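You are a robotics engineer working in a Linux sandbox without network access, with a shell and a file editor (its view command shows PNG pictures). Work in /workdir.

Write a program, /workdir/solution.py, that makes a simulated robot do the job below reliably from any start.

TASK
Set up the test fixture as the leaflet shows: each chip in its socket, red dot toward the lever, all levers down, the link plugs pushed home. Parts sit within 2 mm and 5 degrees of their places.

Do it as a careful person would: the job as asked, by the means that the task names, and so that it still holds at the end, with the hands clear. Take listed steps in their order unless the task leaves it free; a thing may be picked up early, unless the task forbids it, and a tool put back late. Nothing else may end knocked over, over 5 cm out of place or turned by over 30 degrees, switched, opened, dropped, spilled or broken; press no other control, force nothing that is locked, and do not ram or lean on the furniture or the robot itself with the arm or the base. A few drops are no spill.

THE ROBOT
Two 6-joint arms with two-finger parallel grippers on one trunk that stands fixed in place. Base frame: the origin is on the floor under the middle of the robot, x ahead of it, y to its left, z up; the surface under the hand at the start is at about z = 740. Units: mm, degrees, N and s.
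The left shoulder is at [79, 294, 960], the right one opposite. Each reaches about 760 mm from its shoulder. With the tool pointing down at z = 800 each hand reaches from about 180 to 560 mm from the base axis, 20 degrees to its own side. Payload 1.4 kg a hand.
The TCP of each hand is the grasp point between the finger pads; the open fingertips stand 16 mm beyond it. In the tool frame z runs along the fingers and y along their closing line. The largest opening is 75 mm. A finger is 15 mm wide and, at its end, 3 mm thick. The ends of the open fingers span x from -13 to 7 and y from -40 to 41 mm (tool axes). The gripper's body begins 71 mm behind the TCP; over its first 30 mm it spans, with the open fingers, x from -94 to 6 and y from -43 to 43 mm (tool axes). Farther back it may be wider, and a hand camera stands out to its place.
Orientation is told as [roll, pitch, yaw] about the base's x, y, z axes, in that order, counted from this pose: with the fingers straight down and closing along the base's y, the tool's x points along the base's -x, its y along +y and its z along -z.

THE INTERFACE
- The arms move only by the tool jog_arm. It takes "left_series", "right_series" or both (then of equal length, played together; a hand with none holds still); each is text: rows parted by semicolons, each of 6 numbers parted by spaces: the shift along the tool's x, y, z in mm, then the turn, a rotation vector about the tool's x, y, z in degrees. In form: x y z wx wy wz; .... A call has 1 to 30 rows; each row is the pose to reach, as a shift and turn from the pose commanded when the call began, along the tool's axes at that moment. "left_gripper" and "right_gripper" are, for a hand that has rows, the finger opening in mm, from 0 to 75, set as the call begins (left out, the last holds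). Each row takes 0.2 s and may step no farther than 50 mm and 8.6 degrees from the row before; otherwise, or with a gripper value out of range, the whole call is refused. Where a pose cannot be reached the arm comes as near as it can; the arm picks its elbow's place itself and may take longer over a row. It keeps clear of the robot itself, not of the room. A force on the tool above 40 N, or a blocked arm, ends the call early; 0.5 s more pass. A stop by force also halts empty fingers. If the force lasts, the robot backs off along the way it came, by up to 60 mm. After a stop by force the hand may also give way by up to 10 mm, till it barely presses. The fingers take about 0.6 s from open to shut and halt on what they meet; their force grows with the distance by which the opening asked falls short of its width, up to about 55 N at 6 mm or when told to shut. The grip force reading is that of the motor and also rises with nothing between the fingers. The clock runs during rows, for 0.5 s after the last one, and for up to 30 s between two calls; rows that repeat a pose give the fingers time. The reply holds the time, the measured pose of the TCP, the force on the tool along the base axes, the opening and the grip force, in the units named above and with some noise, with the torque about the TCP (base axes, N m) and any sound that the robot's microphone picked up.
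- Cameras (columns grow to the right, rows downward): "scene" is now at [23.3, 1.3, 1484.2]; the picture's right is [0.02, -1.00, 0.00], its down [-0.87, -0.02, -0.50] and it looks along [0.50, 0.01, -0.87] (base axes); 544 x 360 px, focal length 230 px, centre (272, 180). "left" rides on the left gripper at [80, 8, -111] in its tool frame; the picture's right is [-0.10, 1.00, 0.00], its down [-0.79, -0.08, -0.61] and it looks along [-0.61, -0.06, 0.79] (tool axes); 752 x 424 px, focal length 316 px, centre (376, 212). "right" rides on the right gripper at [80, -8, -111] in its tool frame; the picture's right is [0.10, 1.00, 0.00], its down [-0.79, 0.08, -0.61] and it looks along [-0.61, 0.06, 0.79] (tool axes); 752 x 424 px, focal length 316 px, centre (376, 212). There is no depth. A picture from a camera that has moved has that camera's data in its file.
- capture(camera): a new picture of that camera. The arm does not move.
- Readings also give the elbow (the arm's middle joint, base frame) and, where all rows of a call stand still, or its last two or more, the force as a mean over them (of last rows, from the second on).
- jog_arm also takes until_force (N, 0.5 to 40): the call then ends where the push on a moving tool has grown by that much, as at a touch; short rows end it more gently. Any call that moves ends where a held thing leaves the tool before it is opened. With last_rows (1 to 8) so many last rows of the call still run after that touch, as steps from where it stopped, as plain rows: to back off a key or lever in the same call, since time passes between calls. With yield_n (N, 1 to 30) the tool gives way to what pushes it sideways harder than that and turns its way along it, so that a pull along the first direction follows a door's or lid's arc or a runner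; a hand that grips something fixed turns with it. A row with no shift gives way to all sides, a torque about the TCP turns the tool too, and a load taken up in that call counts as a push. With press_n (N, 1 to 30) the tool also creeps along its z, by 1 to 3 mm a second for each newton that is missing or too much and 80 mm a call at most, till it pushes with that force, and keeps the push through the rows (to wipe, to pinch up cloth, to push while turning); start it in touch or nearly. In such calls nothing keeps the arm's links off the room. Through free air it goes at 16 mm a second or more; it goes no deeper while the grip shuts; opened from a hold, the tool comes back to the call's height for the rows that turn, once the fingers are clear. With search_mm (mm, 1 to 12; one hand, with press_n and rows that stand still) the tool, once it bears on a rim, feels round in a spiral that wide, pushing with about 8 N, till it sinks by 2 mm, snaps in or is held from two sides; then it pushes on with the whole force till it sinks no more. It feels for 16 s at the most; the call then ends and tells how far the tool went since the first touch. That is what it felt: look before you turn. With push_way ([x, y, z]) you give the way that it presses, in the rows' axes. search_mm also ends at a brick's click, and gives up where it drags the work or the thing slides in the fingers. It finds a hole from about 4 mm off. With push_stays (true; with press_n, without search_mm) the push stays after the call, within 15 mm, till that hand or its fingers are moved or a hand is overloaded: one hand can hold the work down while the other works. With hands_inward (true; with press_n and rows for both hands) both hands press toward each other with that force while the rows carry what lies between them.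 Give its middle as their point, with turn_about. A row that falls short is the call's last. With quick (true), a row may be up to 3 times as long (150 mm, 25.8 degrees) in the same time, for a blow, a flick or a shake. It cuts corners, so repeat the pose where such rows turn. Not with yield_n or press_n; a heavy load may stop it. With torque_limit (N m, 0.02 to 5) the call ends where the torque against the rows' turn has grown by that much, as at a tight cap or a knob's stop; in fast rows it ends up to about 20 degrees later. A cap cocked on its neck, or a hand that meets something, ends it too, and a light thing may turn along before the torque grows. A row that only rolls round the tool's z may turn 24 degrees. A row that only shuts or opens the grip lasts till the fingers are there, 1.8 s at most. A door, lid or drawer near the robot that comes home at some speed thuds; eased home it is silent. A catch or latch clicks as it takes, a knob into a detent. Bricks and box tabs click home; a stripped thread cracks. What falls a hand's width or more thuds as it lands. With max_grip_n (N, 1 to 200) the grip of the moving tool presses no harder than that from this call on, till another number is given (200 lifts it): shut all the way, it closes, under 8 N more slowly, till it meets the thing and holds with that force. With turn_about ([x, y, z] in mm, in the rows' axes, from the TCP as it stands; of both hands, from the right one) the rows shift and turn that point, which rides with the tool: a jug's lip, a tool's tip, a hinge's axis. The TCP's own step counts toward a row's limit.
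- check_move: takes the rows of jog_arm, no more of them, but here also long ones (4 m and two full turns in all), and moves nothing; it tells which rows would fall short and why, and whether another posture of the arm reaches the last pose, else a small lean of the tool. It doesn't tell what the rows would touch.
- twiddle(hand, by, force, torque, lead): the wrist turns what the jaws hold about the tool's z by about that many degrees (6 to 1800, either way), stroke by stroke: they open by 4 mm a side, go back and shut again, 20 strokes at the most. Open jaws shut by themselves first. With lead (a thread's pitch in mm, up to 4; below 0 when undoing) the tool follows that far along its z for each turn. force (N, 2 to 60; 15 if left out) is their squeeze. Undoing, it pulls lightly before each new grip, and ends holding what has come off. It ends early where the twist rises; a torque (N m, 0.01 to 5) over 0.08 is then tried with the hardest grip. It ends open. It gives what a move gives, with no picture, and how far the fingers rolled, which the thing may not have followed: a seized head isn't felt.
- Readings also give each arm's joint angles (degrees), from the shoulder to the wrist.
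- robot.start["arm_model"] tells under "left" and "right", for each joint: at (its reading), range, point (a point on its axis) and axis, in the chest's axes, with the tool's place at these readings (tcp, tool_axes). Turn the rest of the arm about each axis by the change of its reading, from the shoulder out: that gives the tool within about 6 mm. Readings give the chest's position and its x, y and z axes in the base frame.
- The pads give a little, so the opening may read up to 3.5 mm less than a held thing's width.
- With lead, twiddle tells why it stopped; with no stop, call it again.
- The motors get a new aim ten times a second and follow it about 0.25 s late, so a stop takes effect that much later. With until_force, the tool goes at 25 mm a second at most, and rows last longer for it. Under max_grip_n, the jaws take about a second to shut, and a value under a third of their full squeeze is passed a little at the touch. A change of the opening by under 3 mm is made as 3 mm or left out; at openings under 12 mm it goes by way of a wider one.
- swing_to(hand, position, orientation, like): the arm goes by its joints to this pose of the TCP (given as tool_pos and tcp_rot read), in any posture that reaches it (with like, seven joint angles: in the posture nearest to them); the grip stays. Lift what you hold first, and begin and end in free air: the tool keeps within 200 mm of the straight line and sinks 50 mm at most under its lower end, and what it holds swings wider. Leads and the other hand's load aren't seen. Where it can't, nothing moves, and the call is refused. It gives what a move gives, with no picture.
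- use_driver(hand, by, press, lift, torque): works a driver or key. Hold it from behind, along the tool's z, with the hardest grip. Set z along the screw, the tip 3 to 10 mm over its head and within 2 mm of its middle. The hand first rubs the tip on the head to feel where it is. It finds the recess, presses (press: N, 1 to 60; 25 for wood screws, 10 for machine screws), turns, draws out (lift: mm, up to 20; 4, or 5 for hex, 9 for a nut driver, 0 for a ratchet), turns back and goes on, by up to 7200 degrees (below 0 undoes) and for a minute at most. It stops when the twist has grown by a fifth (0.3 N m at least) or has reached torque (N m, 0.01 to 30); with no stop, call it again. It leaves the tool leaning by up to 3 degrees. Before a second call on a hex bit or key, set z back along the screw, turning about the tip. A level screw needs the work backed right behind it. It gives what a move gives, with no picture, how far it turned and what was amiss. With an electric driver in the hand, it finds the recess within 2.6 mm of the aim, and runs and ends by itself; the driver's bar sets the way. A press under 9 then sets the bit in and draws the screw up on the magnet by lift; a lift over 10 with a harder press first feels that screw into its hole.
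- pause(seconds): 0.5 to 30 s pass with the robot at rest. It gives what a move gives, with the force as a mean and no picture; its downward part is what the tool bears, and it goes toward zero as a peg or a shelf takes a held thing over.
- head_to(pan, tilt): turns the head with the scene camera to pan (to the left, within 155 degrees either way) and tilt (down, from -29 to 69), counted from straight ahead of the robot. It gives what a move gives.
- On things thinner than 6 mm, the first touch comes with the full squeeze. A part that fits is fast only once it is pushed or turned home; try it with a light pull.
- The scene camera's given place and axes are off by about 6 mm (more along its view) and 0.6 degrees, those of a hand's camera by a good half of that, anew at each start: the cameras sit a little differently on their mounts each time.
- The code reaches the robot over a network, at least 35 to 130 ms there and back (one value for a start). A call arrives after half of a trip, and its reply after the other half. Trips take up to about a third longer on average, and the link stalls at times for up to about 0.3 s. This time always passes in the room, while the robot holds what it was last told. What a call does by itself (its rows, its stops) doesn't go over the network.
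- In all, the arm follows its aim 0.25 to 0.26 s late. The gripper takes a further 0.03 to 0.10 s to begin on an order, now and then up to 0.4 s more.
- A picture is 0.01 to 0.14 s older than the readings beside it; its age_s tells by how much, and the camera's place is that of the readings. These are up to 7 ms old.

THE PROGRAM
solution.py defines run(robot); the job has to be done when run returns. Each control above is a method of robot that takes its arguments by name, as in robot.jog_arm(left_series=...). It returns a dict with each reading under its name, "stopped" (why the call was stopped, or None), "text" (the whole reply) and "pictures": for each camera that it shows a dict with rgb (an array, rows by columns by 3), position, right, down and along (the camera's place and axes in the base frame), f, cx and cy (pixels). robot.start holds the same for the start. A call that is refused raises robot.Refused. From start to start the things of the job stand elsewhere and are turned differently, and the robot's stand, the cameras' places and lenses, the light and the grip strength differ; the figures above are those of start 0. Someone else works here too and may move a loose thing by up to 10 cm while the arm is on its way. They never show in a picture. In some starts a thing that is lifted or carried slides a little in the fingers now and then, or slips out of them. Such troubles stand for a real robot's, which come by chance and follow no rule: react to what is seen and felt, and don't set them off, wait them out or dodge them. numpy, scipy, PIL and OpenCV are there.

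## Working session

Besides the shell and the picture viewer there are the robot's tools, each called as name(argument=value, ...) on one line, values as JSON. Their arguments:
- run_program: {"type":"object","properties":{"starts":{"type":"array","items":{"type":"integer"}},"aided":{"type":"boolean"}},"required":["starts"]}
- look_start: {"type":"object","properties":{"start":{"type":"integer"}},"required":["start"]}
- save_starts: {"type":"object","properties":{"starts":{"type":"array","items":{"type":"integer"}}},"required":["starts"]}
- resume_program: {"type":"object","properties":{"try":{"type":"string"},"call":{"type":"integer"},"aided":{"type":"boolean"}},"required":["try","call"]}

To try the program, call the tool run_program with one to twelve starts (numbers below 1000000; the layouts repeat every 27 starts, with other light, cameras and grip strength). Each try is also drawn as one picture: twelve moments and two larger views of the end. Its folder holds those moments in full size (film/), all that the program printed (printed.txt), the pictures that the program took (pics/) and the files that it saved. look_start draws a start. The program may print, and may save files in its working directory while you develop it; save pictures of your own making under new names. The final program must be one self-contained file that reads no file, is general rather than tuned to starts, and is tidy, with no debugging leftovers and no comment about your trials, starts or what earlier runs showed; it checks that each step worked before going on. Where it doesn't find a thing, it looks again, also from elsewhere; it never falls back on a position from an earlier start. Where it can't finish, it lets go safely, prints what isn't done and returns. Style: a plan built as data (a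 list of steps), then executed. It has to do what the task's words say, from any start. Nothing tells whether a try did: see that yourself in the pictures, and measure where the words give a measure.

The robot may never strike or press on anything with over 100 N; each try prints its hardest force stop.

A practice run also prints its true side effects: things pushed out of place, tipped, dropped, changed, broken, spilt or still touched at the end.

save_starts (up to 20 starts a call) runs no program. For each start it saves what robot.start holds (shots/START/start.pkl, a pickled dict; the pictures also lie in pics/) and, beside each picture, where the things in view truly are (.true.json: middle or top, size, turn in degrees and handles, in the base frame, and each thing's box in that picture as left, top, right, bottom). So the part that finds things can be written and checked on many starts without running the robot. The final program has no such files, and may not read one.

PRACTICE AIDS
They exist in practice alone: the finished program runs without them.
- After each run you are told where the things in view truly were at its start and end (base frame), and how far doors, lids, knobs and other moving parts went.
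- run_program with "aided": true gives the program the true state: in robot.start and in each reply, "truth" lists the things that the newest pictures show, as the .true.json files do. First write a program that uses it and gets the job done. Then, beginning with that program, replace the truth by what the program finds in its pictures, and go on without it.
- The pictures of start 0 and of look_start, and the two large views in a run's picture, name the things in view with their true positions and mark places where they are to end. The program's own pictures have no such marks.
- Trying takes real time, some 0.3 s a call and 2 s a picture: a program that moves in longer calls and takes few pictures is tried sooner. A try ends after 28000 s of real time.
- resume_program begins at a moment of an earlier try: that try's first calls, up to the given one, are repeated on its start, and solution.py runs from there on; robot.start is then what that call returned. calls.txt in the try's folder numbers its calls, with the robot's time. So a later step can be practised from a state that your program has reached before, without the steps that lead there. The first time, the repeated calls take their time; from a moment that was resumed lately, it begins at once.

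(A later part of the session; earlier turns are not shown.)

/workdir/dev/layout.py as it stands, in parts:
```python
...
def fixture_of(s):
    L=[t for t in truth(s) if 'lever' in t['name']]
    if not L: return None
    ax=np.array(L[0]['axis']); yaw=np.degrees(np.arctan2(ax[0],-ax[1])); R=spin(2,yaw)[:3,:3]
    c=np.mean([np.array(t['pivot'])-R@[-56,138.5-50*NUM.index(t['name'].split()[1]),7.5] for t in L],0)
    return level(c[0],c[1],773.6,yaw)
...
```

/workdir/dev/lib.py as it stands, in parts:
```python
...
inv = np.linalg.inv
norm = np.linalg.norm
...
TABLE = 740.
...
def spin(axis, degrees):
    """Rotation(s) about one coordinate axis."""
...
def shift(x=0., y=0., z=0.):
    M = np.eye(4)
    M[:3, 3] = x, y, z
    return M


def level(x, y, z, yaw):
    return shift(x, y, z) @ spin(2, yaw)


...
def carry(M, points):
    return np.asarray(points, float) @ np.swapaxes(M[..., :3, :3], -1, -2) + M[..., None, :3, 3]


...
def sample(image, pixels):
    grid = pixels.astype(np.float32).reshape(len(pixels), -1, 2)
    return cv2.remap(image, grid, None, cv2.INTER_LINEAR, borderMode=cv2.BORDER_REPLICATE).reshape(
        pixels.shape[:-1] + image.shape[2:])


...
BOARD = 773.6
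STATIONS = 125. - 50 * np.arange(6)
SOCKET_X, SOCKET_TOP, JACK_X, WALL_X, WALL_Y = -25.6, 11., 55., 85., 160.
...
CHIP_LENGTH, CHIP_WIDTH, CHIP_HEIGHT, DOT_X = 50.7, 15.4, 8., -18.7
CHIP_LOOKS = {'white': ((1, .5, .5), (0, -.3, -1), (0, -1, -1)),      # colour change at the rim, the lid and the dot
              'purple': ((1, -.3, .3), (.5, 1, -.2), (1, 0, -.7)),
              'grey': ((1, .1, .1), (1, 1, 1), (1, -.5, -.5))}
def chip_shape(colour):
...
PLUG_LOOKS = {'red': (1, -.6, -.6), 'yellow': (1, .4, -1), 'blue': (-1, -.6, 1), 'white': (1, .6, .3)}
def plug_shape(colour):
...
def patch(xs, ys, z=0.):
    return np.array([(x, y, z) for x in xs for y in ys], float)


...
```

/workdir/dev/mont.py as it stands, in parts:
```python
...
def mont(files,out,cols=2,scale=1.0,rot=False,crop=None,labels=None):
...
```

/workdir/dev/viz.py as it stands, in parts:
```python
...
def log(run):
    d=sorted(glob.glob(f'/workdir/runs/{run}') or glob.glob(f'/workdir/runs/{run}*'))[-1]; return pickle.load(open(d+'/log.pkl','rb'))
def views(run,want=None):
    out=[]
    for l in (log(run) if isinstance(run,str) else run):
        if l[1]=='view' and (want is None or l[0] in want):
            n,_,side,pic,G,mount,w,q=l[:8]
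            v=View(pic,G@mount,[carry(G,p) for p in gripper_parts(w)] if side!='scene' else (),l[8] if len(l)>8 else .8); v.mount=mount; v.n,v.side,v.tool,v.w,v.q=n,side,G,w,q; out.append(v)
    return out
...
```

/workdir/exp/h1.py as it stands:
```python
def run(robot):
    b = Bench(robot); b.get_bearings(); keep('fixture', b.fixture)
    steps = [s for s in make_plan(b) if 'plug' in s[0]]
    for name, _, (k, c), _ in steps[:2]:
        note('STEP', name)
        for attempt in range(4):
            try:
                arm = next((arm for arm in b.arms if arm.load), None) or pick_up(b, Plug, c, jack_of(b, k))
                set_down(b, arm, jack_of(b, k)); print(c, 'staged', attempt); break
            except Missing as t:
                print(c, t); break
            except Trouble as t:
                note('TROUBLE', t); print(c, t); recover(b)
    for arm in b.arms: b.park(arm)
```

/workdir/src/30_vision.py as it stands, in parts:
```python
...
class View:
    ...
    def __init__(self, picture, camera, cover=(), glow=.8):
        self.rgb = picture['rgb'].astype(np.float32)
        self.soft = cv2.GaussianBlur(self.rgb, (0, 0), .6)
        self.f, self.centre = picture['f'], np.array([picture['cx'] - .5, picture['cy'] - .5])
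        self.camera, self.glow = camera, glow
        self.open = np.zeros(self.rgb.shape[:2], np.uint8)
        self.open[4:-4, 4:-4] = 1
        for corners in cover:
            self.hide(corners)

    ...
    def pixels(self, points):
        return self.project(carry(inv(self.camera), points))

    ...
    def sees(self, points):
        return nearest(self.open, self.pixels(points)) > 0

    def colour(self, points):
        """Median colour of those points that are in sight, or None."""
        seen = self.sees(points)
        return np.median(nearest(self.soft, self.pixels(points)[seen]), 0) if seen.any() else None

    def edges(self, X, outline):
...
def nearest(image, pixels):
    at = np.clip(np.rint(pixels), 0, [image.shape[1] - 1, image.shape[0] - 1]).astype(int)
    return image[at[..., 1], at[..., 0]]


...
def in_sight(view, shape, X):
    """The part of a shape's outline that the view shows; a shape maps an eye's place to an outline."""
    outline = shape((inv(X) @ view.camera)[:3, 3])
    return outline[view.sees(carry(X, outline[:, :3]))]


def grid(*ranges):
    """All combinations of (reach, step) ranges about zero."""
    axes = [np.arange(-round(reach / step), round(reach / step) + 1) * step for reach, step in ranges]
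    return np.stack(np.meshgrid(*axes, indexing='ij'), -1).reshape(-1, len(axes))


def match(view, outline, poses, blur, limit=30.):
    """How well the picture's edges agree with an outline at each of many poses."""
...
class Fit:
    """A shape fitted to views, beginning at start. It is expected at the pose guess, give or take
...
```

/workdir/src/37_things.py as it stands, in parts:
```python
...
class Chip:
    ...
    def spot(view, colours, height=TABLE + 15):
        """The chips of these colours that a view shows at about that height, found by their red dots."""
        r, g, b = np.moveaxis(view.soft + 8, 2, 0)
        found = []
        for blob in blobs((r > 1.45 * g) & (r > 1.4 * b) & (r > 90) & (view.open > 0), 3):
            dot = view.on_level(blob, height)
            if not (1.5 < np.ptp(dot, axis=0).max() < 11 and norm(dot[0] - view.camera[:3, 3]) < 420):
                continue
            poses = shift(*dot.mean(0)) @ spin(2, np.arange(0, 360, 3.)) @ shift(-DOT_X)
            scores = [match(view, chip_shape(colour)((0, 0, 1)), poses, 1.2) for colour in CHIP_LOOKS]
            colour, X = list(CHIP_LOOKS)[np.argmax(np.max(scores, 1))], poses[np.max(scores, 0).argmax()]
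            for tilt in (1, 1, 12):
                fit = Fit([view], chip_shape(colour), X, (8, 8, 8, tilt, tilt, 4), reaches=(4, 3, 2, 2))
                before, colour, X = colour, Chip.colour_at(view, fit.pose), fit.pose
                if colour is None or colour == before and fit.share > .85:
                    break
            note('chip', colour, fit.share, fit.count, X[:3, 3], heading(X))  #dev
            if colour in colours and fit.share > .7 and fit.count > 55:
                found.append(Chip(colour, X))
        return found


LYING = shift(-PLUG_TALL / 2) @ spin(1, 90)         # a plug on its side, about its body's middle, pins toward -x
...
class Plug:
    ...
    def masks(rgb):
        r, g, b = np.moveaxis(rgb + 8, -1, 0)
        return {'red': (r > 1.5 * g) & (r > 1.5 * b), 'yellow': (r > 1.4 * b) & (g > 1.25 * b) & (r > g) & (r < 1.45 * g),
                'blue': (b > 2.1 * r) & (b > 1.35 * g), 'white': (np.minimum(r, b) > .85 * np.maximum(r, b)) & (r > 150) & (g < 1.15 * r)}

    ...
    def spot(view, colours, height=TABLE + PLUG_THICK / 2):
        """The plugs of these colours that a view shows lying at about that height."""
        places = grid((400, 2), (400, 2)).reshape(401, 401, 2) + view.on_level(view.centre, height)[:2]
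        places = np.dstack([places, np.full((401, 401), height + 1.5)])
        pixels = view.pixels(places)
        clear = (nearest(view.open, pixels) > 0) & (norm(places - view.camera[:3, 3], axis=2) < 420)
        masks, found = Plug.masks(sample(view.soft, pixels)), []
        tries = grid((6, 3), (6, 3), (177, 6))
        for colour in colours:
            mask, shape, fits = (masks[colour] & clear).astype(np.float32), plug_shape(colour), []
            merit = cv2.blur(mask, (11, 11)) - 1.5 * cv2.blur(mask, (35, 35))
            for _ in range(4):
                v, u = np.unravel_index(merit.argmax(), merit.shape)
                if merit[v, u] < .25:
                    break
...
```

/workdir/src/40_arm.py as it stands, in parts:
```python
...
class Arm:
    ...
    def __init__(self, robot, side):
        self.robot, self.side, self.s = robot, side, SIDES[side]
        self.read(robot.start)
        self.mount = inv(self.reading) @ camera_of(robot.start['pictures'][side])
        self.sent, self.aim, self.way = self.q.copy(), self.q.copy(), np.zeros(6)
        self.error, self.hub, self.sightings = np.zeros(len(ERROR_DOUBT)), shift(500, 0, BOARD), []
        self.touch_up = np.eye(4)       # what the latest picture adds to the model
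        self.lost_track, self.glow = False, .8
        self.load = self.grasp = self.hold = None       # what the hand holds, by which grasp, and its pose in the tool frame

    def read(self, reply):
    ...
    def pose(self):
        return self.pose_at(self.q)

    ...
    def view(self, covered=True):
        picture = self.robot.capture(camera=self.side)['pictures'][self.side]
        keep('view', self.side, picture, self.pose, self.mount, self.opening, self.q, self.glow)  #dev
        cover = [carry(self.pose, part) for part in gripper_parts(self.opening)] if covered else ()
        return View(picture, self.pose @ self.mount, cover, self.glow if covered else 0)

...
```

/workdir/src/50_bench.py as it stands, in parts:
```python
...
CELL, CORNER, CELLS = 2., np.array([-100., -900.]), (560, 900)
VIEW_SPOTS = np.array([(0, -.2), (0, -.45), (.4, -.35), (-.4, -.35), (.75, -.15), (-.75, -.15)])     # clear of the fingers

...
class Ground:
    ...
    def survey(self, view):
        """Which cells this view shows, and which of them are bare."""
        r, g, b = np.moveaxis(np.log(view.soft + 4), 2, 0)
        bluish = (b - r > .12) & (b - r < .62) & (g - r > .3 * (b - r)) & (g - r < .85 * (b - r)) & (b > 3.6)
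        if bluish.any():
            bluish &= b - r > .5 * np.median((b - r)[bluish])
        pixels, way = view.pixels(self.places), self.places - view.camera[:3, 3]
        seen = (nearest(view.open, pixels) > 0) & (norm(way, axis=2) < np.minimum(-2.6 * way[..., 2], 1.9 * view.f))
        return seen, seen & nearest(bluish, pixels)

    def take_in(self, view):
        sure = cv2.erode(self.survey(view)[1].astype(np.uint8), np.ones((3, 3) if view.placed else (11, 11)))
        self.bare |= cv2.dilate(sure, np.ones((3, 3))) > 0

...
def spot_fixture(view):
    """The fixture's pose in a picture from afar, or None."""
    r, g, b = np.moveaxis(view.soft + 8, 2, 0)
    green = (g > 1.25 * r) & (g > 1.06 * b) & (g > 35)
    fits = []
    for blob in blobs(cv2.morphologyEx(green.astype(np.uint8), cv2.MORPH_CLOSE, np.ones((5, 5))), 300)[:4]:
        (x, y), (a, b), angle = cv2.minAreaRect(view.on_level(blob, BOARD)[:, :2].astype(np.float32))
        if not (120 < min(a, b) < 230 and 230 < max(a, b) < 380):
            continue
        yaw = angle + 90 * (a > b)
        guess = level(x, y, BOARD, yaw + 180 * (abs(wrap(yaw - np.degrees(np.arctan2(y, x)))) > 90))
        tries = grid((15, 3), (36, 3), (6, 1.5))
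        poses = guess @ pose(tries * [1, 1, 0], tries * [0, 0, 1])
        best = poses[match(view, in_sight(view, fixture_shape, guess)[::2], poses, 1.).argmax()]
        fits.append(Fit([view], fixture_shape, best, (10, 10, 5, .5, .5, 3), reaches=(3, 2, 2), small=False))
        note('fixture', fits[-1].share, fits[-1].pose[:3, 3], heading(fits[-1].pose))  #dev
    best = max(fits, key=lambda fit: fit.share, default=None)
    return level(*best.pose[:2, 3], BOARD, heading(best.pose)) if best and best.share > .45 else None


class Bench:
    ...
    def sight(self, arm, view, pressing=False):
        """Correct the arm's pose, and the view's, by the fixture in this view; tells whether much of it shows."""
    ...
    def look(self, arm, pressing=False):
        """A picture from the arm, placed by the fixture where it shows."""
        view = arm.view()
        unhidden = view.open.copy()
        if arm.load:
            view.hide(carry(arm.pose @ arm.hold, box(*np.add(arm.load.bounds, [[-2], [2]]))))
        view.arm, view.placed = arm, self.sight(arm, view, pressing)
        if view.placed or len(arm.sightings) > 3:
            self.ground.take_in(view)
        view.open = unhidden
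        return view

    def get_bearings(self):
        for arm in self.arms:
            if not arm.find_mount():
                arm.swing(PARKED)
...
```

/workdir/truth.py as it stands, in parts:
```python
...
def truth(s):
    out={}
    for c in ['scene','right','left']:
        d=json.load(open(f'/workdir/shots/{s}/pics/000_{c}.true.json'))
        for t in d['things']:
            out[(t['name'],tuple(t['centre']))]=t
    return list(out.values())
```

```bash
cd /workdir && cp -r src /tmp/src_ctx8
python3 - <<'EOF'
import re
def sub(f,a,b,n=1):
    s=open(f).read(); assert s.count(a)>=1,(f,a); open(f,'w').write(s.replace(a,b) if n==0 else s.replace(a,b,n))
sub('src/30_vision.py','''        self.soft = cv2.GaussianBlur(self.rgb, (0, 0), .6)
''','''        self.soft = self.plain = cv2.GaussianBlur(self.rgb, (0, 0), .6)
''')
sub('src/30_vision.py','''    def colour(self, points):
        """Median colour of those points that are in sight, or None."""
        seen = self.sees(points)
        return np.median(nearest(self.soft, self.pixels(points)[seen]), 0) if seen.any() else None
''','''    def colours(self, points):
        return nearest(self.plain, self.pixels(points)[self.sees(points)])

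    def colour(self, points):
        """Median colour of those points that are in sight, or None."""
        return np.median(self.colours(points), 0) if self.sees(points).any() else None

    def balance(self, greys, table):
        """Take out the camera's cast, paleness and brightness, given samples of how it shows greys and the table."""
        greys = np.log(np.array(greys) + 4)
        logs, table = (np.log(rgb + 4) - np.median(greys - greys[:, 1:2], 0) for rgb in (self.soft, np.array(table)))
        light, tint = logs.mean(2, keepdims=True), np.clip(np.median(table[:, 2] - table[:, 0]), .1, .45)
        self.plain = (150 * np.exp(light - np.median(table.mean(1)) + (logs - light) * .26 / tint)).astype(np.float32)
''')
sub('src/40_arm.py','''        self.lost_track, self.glow = False, .8
''','''        self.lost_track, self.glow = False, .8
        self.greys, self.table = [], []     # samples of the colours that the camera gives these
''')
sub('src/50_bench.py','''        view.arm, view.placed = arm, self.sight(arm, view, pressing)
        if view.placed or len(arm.sightings) > 3:
            self.ground.take_in(view)
''','''        view.arm, view.placed = arm, self.sight(arm, view, pressing)
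        if view.placed and min(len(arm.greys), len(arm.table)) < 100:
            arm.greys += list(view.colours(carry(self.fixture, GREY_SPOTS)))
            arm.table += list(view.colours(carry(self.fixture, TABLE_SPOTS)))
        if arm.greys and arm.table:
            view.balance(arm.greys, arm.table)
            if view.placed or len(arm.sightings) > 3:
                self.ground.take_in(view)
''')
sub('src/50_bench.py','''VIEW_SPOTS =''','''GREY_SPOTS = np.vstack([patch((-73, -69), STATIONS[[0, 2, 4, 5]] + 3), patch((JACK_X - 6, JACK_X + 6), STATIONS[5] + [-16, 0, 16]),
                        patch([-WALL_X], np.linspace(-140, 140, 15), -22)])       # on the fixture: labels, a pad, the front wall
TABLE_SPOTS = patch((-120, -140, -160), np.linspace(-150, 150, 11), TABLE - BOARD)
VIEW_SPOTS =''')
EOF
python3 build.py exp/h1.py
cat > /tmp/cc2.py <<'EOF'
import sys; sys.path.insert(0,'/workdir/dev')
from viz import *
import os
def toned(s,L=None,F=None):
    if L is None: F,L=pickle.load(open(f'/tmp/cv/{s}.pkl','rb'))
    T={}
    for side in ('left','right'):
        g,t=[],[]
        for v in views([l for l in L if l[1]=='view' and l[2]==side and 6<l[0]<27]):
            fit=Fit([v],fixture_shape,F,(3,3,3,.4,.4,.4),v.tool,small=False)
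            if fit.share<.75:
                outline=in_sight(v,fixture_shape,F)
                if len(outline)<100: continue
                poses = v.camera @ pose(turn=grid((11, .65), (11, .65), (8, 1.6))) @ inv(v.camera) @ F
                fit=Fit([v],fixture_shape,F,(15,15,15,5,5,5),v.tool,poses[match(v,outline[::3],poses,3).argmax()],small=False)
                if fit.share<.75: continue
            if min(len(g),len(t))<100:
                g+=list(v.colours(carry(fit.pose,GREY_SPOTS))); t+=list(v.colours(carry(fit.pose,TABLE_SPOTS)))
        T[side]=g,t
    return T
if __name__=='__main__':
    out={}
    for f in sorted(os.listdir('/tmp/cv'),key=lambda f:int(f[:-4])):
        s=int(f[:-4]); out[s]=T=toned(s)
        for side,(g,t) in T.items():
            g=np.log(np.array(g)+4); t=np.log(np.array(t)+4); c=np.median(g-g[:,1:2],0); t=t-c
            print(s,side[0],len(g),len(t),np.round(c,3),'tint %.3f'%np.median(t[:,2]-t[:,0]),'hue %.2f'%np.median((t[:,1]-t[:,0])/(t[:,2]-t[:,0])),'light %.0f'%np.exp(np.median(t.mean(1))))
    pickle.dump(out,open('/tmp/tones.pkl','wb'))
EOF
python3 /tmp/cc2.py 2>/dev/null
```

```text
built 1872 lines
0 l 89 49 [-0.    0.    0.01] tint 0.197 hue 0.51 light 148
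0 r 56 37 [ 0.    0.   -0.04] tint 0.237 hue 0.57 light 162
4 l 70 54 [ 0.01  0.   -0.03] tint 0.229 hue 0.51 light 156
4 r 66 34 [-0.03  0.    0.01] tint 0.191 hue 0.53 light 175
27 l 97 54 [-0.01  0.   -0.04] tint 0.353 hue 0.53 light 121
27 r 52 34 [-0.02  0.    0.  ] tint 0.300 hue 0.55 light 152
31 l 62 56 [ 0.01  0.   -0.04] tint 0.225 hue 0.58 light 142
31 r 75 32 [-0.02  0.   -0.02] tint 0.192 hue 0.55 light 187
35 l 55 44 [-0.01  0.   -0.01] tint 0.331 hue 0.55 light 119
35 r 91 40 [-0.01  0.   -0.01] tint 0.214 hue 0.50 light 171
38 l 77 54 [-0.03  0.   -0.01] tint 0.327 hue 0.55 light 128
38 r 74 26 [-0.    0.   -0.01] tint 0.243 hue 0.54 light 149
40 l 80 57 [-0.02  0.   -0.02] tint 0.344 hue 0.55 light 121
40 r 85 47 [-0.04  0.   -0.  ] tint 0.302 hue 0.56 light 149
54 l 61 51 [-0.03  0.   -0.01] tint 0.334 hue 0.58 light 117
54 r 77 33 [ 0.    0.   -0.04] tint 0.269 hue 0.56 light 163
55 l 59 43 [ 0.02  0.   -0.06] tint 0.375 hue 0.60 light 120
55 r 76 44 [-0.01  0.   -0.03] tint 0.219 hue 0.57 light 163
66 l 58 51 [ 0.01  0.   -0.03] tint 0.191 hue 0.52 light 172
66 r 79 32 [ 0.07  0.   -0.06] tint 0.153 hue 0.55 light 177
69 l 77 72 [-0.09  0.    0.03] tint 0.324 hue 0.54 light 133
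69 r 78 28 [ 0.03  0.   -0.03] tint 0.257 hue 0.53 light 168
72 l 63 48 [-0.02  0.   -0.  ] tint 0.184 hue 0.54 light 165
72 r 99 47 [-0.    0.   -0.03] tint 0.170 hue 0.53 light 170
76 l 89 53 [ 0.    0.   -0.04] tint 0.193 hue 0.53 light 168
76 r 82 39 [-0.02  0.   -0.01] tint 0.224 hue 0.56 light 177
78 l 72 66 [ 0.02  0.   -0.01] tint 0.219 hue 0.53 light 165
78 r 76 54 [ 0.02  0.   -0.03] tint 0.241 hue 0.52 light 163
79 l 67 58 [-0.05  0.    0.01] tint 0.205 hue 0.53 light 154
79 r 34 16 [-0.01  0.   -0.03] tint 0.248 hue 0.57 light 153
80 l 52 50 [-0.08  0.   -0.01] tint 0.310 hue 0.53 light 129
80 r 82 35 [ 0.01  0.   -0.03] tint 0.286 hue 0.57 light 143
```

```bash
cd /workdir && cat dev/layout.py; cat truth.py 2>/dev/null | head -30; cat dev/feas.py | head -40
```

```text
import sys; sys.path.insert(0,'/workdir/dev'); sys.path.insert(0,'/workdir')
from lib import *
from truth import truth
NUM='one two three four five six'.split()
def fixture_of(s):
    L=[t for t in truth(s) if 'lever' in t['name']]
    if not L: return None
    ax=np.array(L[0]['axis']); yaw=np.degrees(np.arctan2(ax[0],-ax[1])); R=spin(2,yaw)[:3,:3]
    c=np.mean([np.array(t['pivot'])-R@[-56,138.5-50*NUM.index(t['name'].split()[1]),7.5] for t in L],0)
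    return level(c[0],c[1],773.6,yaw)
if __name__=='__main__':
    from mont import mont
    ims=[]; k=.3
    for s in range(27):
        im=np.full((270,440,3),255,np.uint8); px=lambda P:np.c_[220-P[:,1]*k,275-P[:,0]*k].astype(np.int32)
        def box(M,a,b,col,fill=False,off=0):
            P=px(carry(M,[(-a,-b+off,0),(a,-b+off,0),(a,b+off,0),(-a,b+off,0)])); cv2.fillPoly(im,[P],col) if fill else cv2.polylines(im,[P],True,col,1)
        for y in (300,-300): cv2.circle(im,tuple(px(np.array([[60,y]]))[0].tolist()),int(560*k),(220,220,220),1)
        F=fixture_of(s)
        if F is not None: box(F,84,160,(0,140,0))
        for t in truth(s):
            if 'size' not in t: continue
            M=level(*t['centre'],t['yaw']); a,b,c=np.array(t['size'])/2
            if 'link' in t['name']:
                col={'red':(0,0,255),'yellow':(0,200,230),'blue':(255,0,0),'white':(120,120,120)}[t['name'].split()[0]]
                box(M,15,13,col,True,-8); box(M,9.5,8,col,False,13)
            elif 'chip rest'==t['name']: box(M,a,b,(0,0,0))
            elif 'holder' in t['name']: box(M,a,b,(150,100,150)); 
            elif 'chip' not in t['name']: box(M,a,b,(200,200,0)); print(s,t['name'],t['centre'],t['yaw'],None if F is None else (inv(F)@M)[:2,3])
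        ims.append(im)
    mont(ims,'v/a.png',4)
import json, pickle
def truth(s):
    out={}
    for c in ['scene','right','left']:
        d=json.load(open(f'/workdir/shots/{s}/pics/000_{c}.true.json'))
        for t in d['things']:
            out[(t['name'],tuple(t['centre']))]=t
    return list(out.values())
import sys, pickle; sys.path.insert(0,'/workdir/dev'); sys.path.insert(0,'/workdir')
from lib import *
from layout import fixture_of
from truth import truth
class R: pass
def mock(s, placed=()):
    r=R(); r.start=pickle.load(open(f'/workdir/shots/{s}/start.pkl','rb'))
    b=Bench(r); b.fixture=fixture_of(s); b.levers_down=set(range(6))
    for a in b.arms: a.q=PARKED.copy(); a.hub=b.fixture
    P=carry(inv(b.fixture),b.ground.places)
    b.ground.bare=(P[...,0]>-225)&(P[...,0]<330)&(abs(P[...,1])<620)&~((abs(P[...,0])<WALL_X)&(abs(P[...,1])<WALL_Y))
    T=truth(s); h=[t for t in T if 'holder' in t['name']]
    H=level(*h[0]['centre'],h[0]['yaw']) if h else b.fixture@level(-20,-283,0,-90)
    Q=carry(inv(H),b.ground.places); b.ground.bare&=~((abs(Q[...,0])<30)&(abs(Q[...,1])<85))
    Q=P-[-55,290,0]; b.ground.bare&=~((abs(Q[...,0])<90)&(abs(Q[...,1])<90))
    for k in range(6):
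        c=Chip('white',seat_of(b,k)); c.home=k; b.things.append(c)
    for t in T:
        if 'link' in t['name']:
            X=level(*t['centre'][:2],746.5,t['yaw'])@shift(0,-8,0)@spin(2,-90)
            b.things.append(Plug(t['name'].split()[0],X@LYING))
    return b
ST={'red':0,'yellow':2,'blue':3,'white':5}
if __name__=='__main__':
  for s in map(int,sys.argv[1:]) if sys.argv[1:] else range(27):
    b=mock(s); line=f'{s:2d} '
    for c,k in ST.items():
        p=b.loose(Plug,c)
        if not p: line+=f'{c[0]} ? | '; continue
        p=p[0]; out=[]
        for others in (0,1):
            keep_=list(b.things)
            if others:
                b.things=[t for t in b.things if t.home is not None or t is p]
                for c2,k2 in ST.items():
                    if c2!=c: q=Plug(c2,jack_of(b,k2)); q.home=k2; b.things.append(q)
            ro=Routes(b,p,jack_of(b,k)); cost,arm,g=ro.choose(); out.append((cost,arm,g)); b.things=keep_
        (c0,a0,g0),(c1,a1,g1)=out
        line+=f'{c[0]} {c0:5.1f} {a0.side[0] if a0 else "-"}{g0 if g0 is not None else "":>3} /{c1:5.1f} | '
    w=[]
```

```bash
cd /workdir && python3 - <<'EOF'
def sub(f,a,b,n=1):
    s=open(f).read(); assert s.count(a)>=1,(f,a); open(f,'w').write(s.replace(a,b) if n==0 else s.replace(a,b,n))
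sub('src/37_things.py','np.moveaxis(view.soft + 8, 2, 0)\n        found = []','np.moveaxis(view.plain, 2, 0)\n        found = []')
sub('src/37_things.py','r, g, b = np.moveaxis(rgb + 8, -1, 0)','r, g, b = np.moveaxis(rgb, -1, 0)')
sub('src/37_things.py','Plug.masks(sample(view.soft, pixels))','Plug.masks(sample(view.plain, pixels))')
sub('src/50_bench.py','np.moveaxis(np.log(view.soft + 4), 2, 0)','np.moveaxis(np.log(view.plain), 2, 0)')
EOF
python3 build.py exp/h1.py
cat > /tmp/cc3.py <<'EOF'
# colour features of chips and plugs (balanced), by truth
import sys; sys.path.insert(0,'/workdir/dev')
from viz import *
from layout import fixture_of
from truth import truth
import os
TON=pickle.load(open('/tmp/tones.pkl','rb'))
rows=[]
for s in sorted(TON):
    F,L=pickle.load(open(f'/tmp/cv/{s}.pkl','rb')); T=truth(s%27); M=F@inv(fixture_of(s%27))
    for v in views(L):
        if v.side=='scene' or v.n<9: continue
        fit=Fit([v],fixture_shape,F,(3,3,3,.4,.4,.4),v.tool,small=False)
        if fit.share>.75 and fit.count>90: v.camera=F@inv(fit.pose)@v.camera
        elif v.n<27: continue
        v.balance(*TON[s][v.side])
        for t in T:
            if 'link' in t['name'] and 'holder' not in t['name']:
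                c=t['name'].split()[0]; X=M@level(*t['centre'][:2],746.5,t['yaw'])@shift(0,-8,0)@spin(2,-90)
                if norm(X[:3,3]-v.camera[:3,3])>420: continue
                f=Fit([v],plug_shape(c),X@LYING,(6,6,3,3,3,6),X)
                if f.share>.7 and f.count>35:
                    col=v.colour(carry(f.pose,patch((-3,3),(-9,0,9),13)))
                    if col is not None: rows.append(('plug',c,s,v.side,v.n,col))
            elif 'chip' in t['name'] and 'rest' not in t['name']:
                c=[k for k in CHIP_LOOKS if k in t['name']]
                if not c: continue
                c=c[0]; best=None
                for turn in (90,-90,0,180):
                    X=M@level(*t['centre'][:2],t['centre'][2]+CHIP_HEIGHT/2,t['yaw']+turn)
                    if norm(X[:3,3]-v.camera[:3,3])>420: continue
                    f=Fit([v],chip_shape(c),X,(8,8,8,1,1,4))
                    if best is None or f.count>best.count: best=f
                if best and best.share>.75 and best.count>55:
                    cols=[v.colour(carry(best.pose,p)) for p in (patch((-12, -9, 10, 13, 16, 19, 22), (-4, 0, 4)), patch((-3, 0, 3), (-3, 0, 3)), patch((DOT_X - 1, DOT_X + 1), (-1, 1)))]
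                    if all(x is not None for x in cols): rows.append(('chip',c,s,v.side,v.n,*cols))
pickle.dump(rows,open('/tmp/feat.pkl','wb')); print(len(rows))
for c in PLUG_LOOKS:
    A=np.array([r[5] for r in rows if r[:2]==('plug',c)]); r,g,b=A.T
    print(c,len(A),'pass',Plug.masks(A)[c].mean())
    for n,x in (('r/g',r/g),('r/b',r/b),('g/b',g/b),('r',r)): print('   ',n,np.percentile(x,[0,5,50,95,100]).round(2))
for c in CHIP_LOOKS:
    A=np.array([r[5:] for r in rows if r[:2]==('chip',c)]); body,lid,dot=A[:,0].T,A[:,1].T,A[:,2].T
    print(c,len(A))
    for n,x in (('purple',(body[0]+body[2])/body[1]),('body/dot',body[0]/dot[0]),('gold',lid[0]/body[0]-lid[2]/body[2]),('body',body[1]),('lid/body',lid[1]/body[1]),('dot r/g',dot[0]/dot[1]),('dot r/b',dot[0]/dot[2]),('dot r',dot[0]),
      ('old',(body[0] / dot[0] - .83) / .17 + (lid[0]/body[0]-lid[2]/body[2] - .1) / .12)): print('   ',n,np.percentile(x,[0,2,50,98,100]).round(2))
EOF
time python3 /tmp/cc3.py 2>&1 | grep -v Warn
```

```text
built 1872 lines
322
red 66 pass 1.0
    r/g [ 1.7   1.93  2.54  4.87 14.49]
    r/b [ 1.75  2.05  2.88  7.08 36.27]
    g/b [1.03 1.05 1.12 1.51 2.5 ]
    r [146.7  167.1  220.85 255.66 288.46]
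yellow 69 pass 0.927536231884058
    r/g [1.06 1.11 1.15 1.21 1.28]
    r/b [ 1.32  1.37  1.65  2.45 26.37]
    g/b [ 1.21  1.24  1.43  2.08 21.52]
    r [152.84 187.17 217.96 239.1  248.08]
blue 46 pass 0.8913043478260869
    r/g [0.4  0.4  0.59 0.73 0.75]
    r/b [0.24 0.25 0.38 0.51 0.54]
    g/b [0.59 0.6  0.64 0.71 0.71]
    r [ 35.58  41.31  73.93 104.28 109.54]
white 60 pass 1.0
    r/g [0.98 1.   1.02 1.04 1.06]
    r/b [0.98 1.   1.02 1.06 1.07]
    g/b [0.99 0.99 1.01 1.03 1.04]
    r [165.01 180.43 207.75 243.59 256.76]
white 26
    purple [2.   2.   2.02 2.05 2.05]
    body/dot [0.82 0.82 1.04 1.3  1.32]
    gold [0.19 0.21 0.34 1.   1.06]
    body [193.77 196.04 221.28 282.05 284.58]
    lid/body [0.75 0.75 0.83 0.95 0.95]
    dot r/g [1.29 1.32 1.78 7.41 8.94]
    dot r/b [ 1.31  1.35  1.94 20.9  29.97]
    dot r [182.84 183.4  226.87 265.78 270.81]
    old [1.56 1.85 4.08 7.5  7.92]
purple 23
    purple [2.31 2.32 2.46 2.7  2.7 ]
    body/dot [0.56 0.56 0.72 0.84 0.85]
    gold [0.28 0.31 0.58 0.87 0.89]
    body [113.67 114.96 131.57 155.96 157.6 ]
    lid/body [1.16 1.18 1.41 1.63 1.68]
    dot r/g [1.5  1.52 2.04 3.07 3.14]
    dot r/b [1.35 1.41 2.09 3.68 3.82]
    dot r [200.69 200.88 225.23 278.02 278.29]
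    old [0.7  1.02 3.57 4.92 5.02]
grey 32
    purple [1.97 1.98 2.   2.03 2.03]
    body/dot [0.64 0.67 0.8  0.87 0.87]
    gold [-0.05 -0.05 -0.02  0.    0.01]
    body [155.79 158.54 180.19 198.79 199.4 ]
    lid/body [1.12 1.13 1.23 1.58 1.61]
    dot r/g [1.44 1.44 1.69 2.14 2.29]
    dot r/b [1.48 1.49 1.81 2.38 2.54]
    dot r [198.7  198.84 224.5  265.31 266.65]
    old [-1.99 -1.92 -1.16 -0.68 -0.63]
real	0m16.897s
user	0m16.724s
sys	0m0.321s
```

```bash
cd /workdir && python3 - <<'EOF'
def sub(f,a,b,n=1):
    s=open(f).read(); assert s.count(a)>=1,(f,a); open(f,'w').write(s.replace(a,b) if n==0 else s.replace(a,b,n))
sub('src/37_things.py','(r > 1.45 * g) & (r > 1.4 * b) & (r > 90)','(r > 1.35 * g) & (r > 1.35 * b) & (r > 110)')
sub('src/37_things.py','''        return {'red': (r > 1.5 * g) & (r > 1.5 * b), 'yellow': (r > 1.4 * b) & (g > 1.25 * b) & (r > g) & (r < 1.45 * g),
                'blue': (b > 2.1 * r) & (b > 1.35 * g), 'white': (np.minimum(r, b) > .85 * np.maximum(r, b)) & (r > 150) & (g < 1.15 * r)}''',
'''        return {'red': (r > 1.5 * g) & (r > 1.5 * b), 'yellow': (r > 1.24 * b) & (g > 1.14 * b) & (r > g) & (r < 1.45 * g),
                'blue': (b > 1.7 * r) & (b > 1.3 * g), 'white': (np.minimum(r, b) > .88 * np.maximum(r, b)) & (r > 140) & (g < 1.12 * r)}''')
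sub('src/50_bench.py','''        bluish = (b - r > .12) & (b - r < .62) & (g - r > .3 * (b - r)) & (g - r < .85 * (b - r)) & (b > 3.6)
        if bluish.any():
            bluish &= b - r > .5 * np.median((b - r)[bluish])
''','''        bluish = (b - r > .1) & (b - r < .58) & (abs(g - r - .55 * (b - r)) < .03 + .2 * (b - r)) & (b > 3.8)
''')
EOF
python3 build.py exp/h1.py
cat > /tmp/tc.py <<'EOF'
import sys; sys.path.insert(0,'/workdir/dev')
from viz import *
TON=pickle.load(open('/tmp/tones.pkl','rb'))
ims=[];labs=[]
for run,ns in (('025_start66',[220,222,27,55]),('025_start72',[123,133,25]),('025_start55',[13,34,41]),('025_start80',[11,37,78]),('025_start69',[56])):
    for v in views(run,ns):
        v.balance(*TON[int(run.split('start')[1])][v.side])
        r,g,b=np.moveaxis(np.log(v.plain),2,0)
        bl=(b - r > .1) & (b - r < .58) & (abs(g - r - .55 * (b - r)) < .03 + .2 * (b - r)) & (b > 3.8)
        im=np.clip(v.plain[...,::-1],0,255).astype(np.uint8).copy()
        m=np.zeros_like(im); m[bl]=(0,120,0)
        for c,k in Plug.masks(v.plain).items(): m[k]={'red':(0,0,255),'yellow':(0,255,255),'blue':(255,0,0),'white':(150,150,150)}[c]
        ims.append(cv2.resize(np.hstack([im[::-1,::-1],m[::-1,::-1]]),None,fx=.5,fy=.5,interpolation=cv2.INTER_AREA)); labs.append(run[-2:]+' '+str(v.n))
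mont(ims,'v/a.png',2,labels=labs)
EOF
python3 /tmp/tc.py 2>/dev/null
```

```text
built 1870 lines
```

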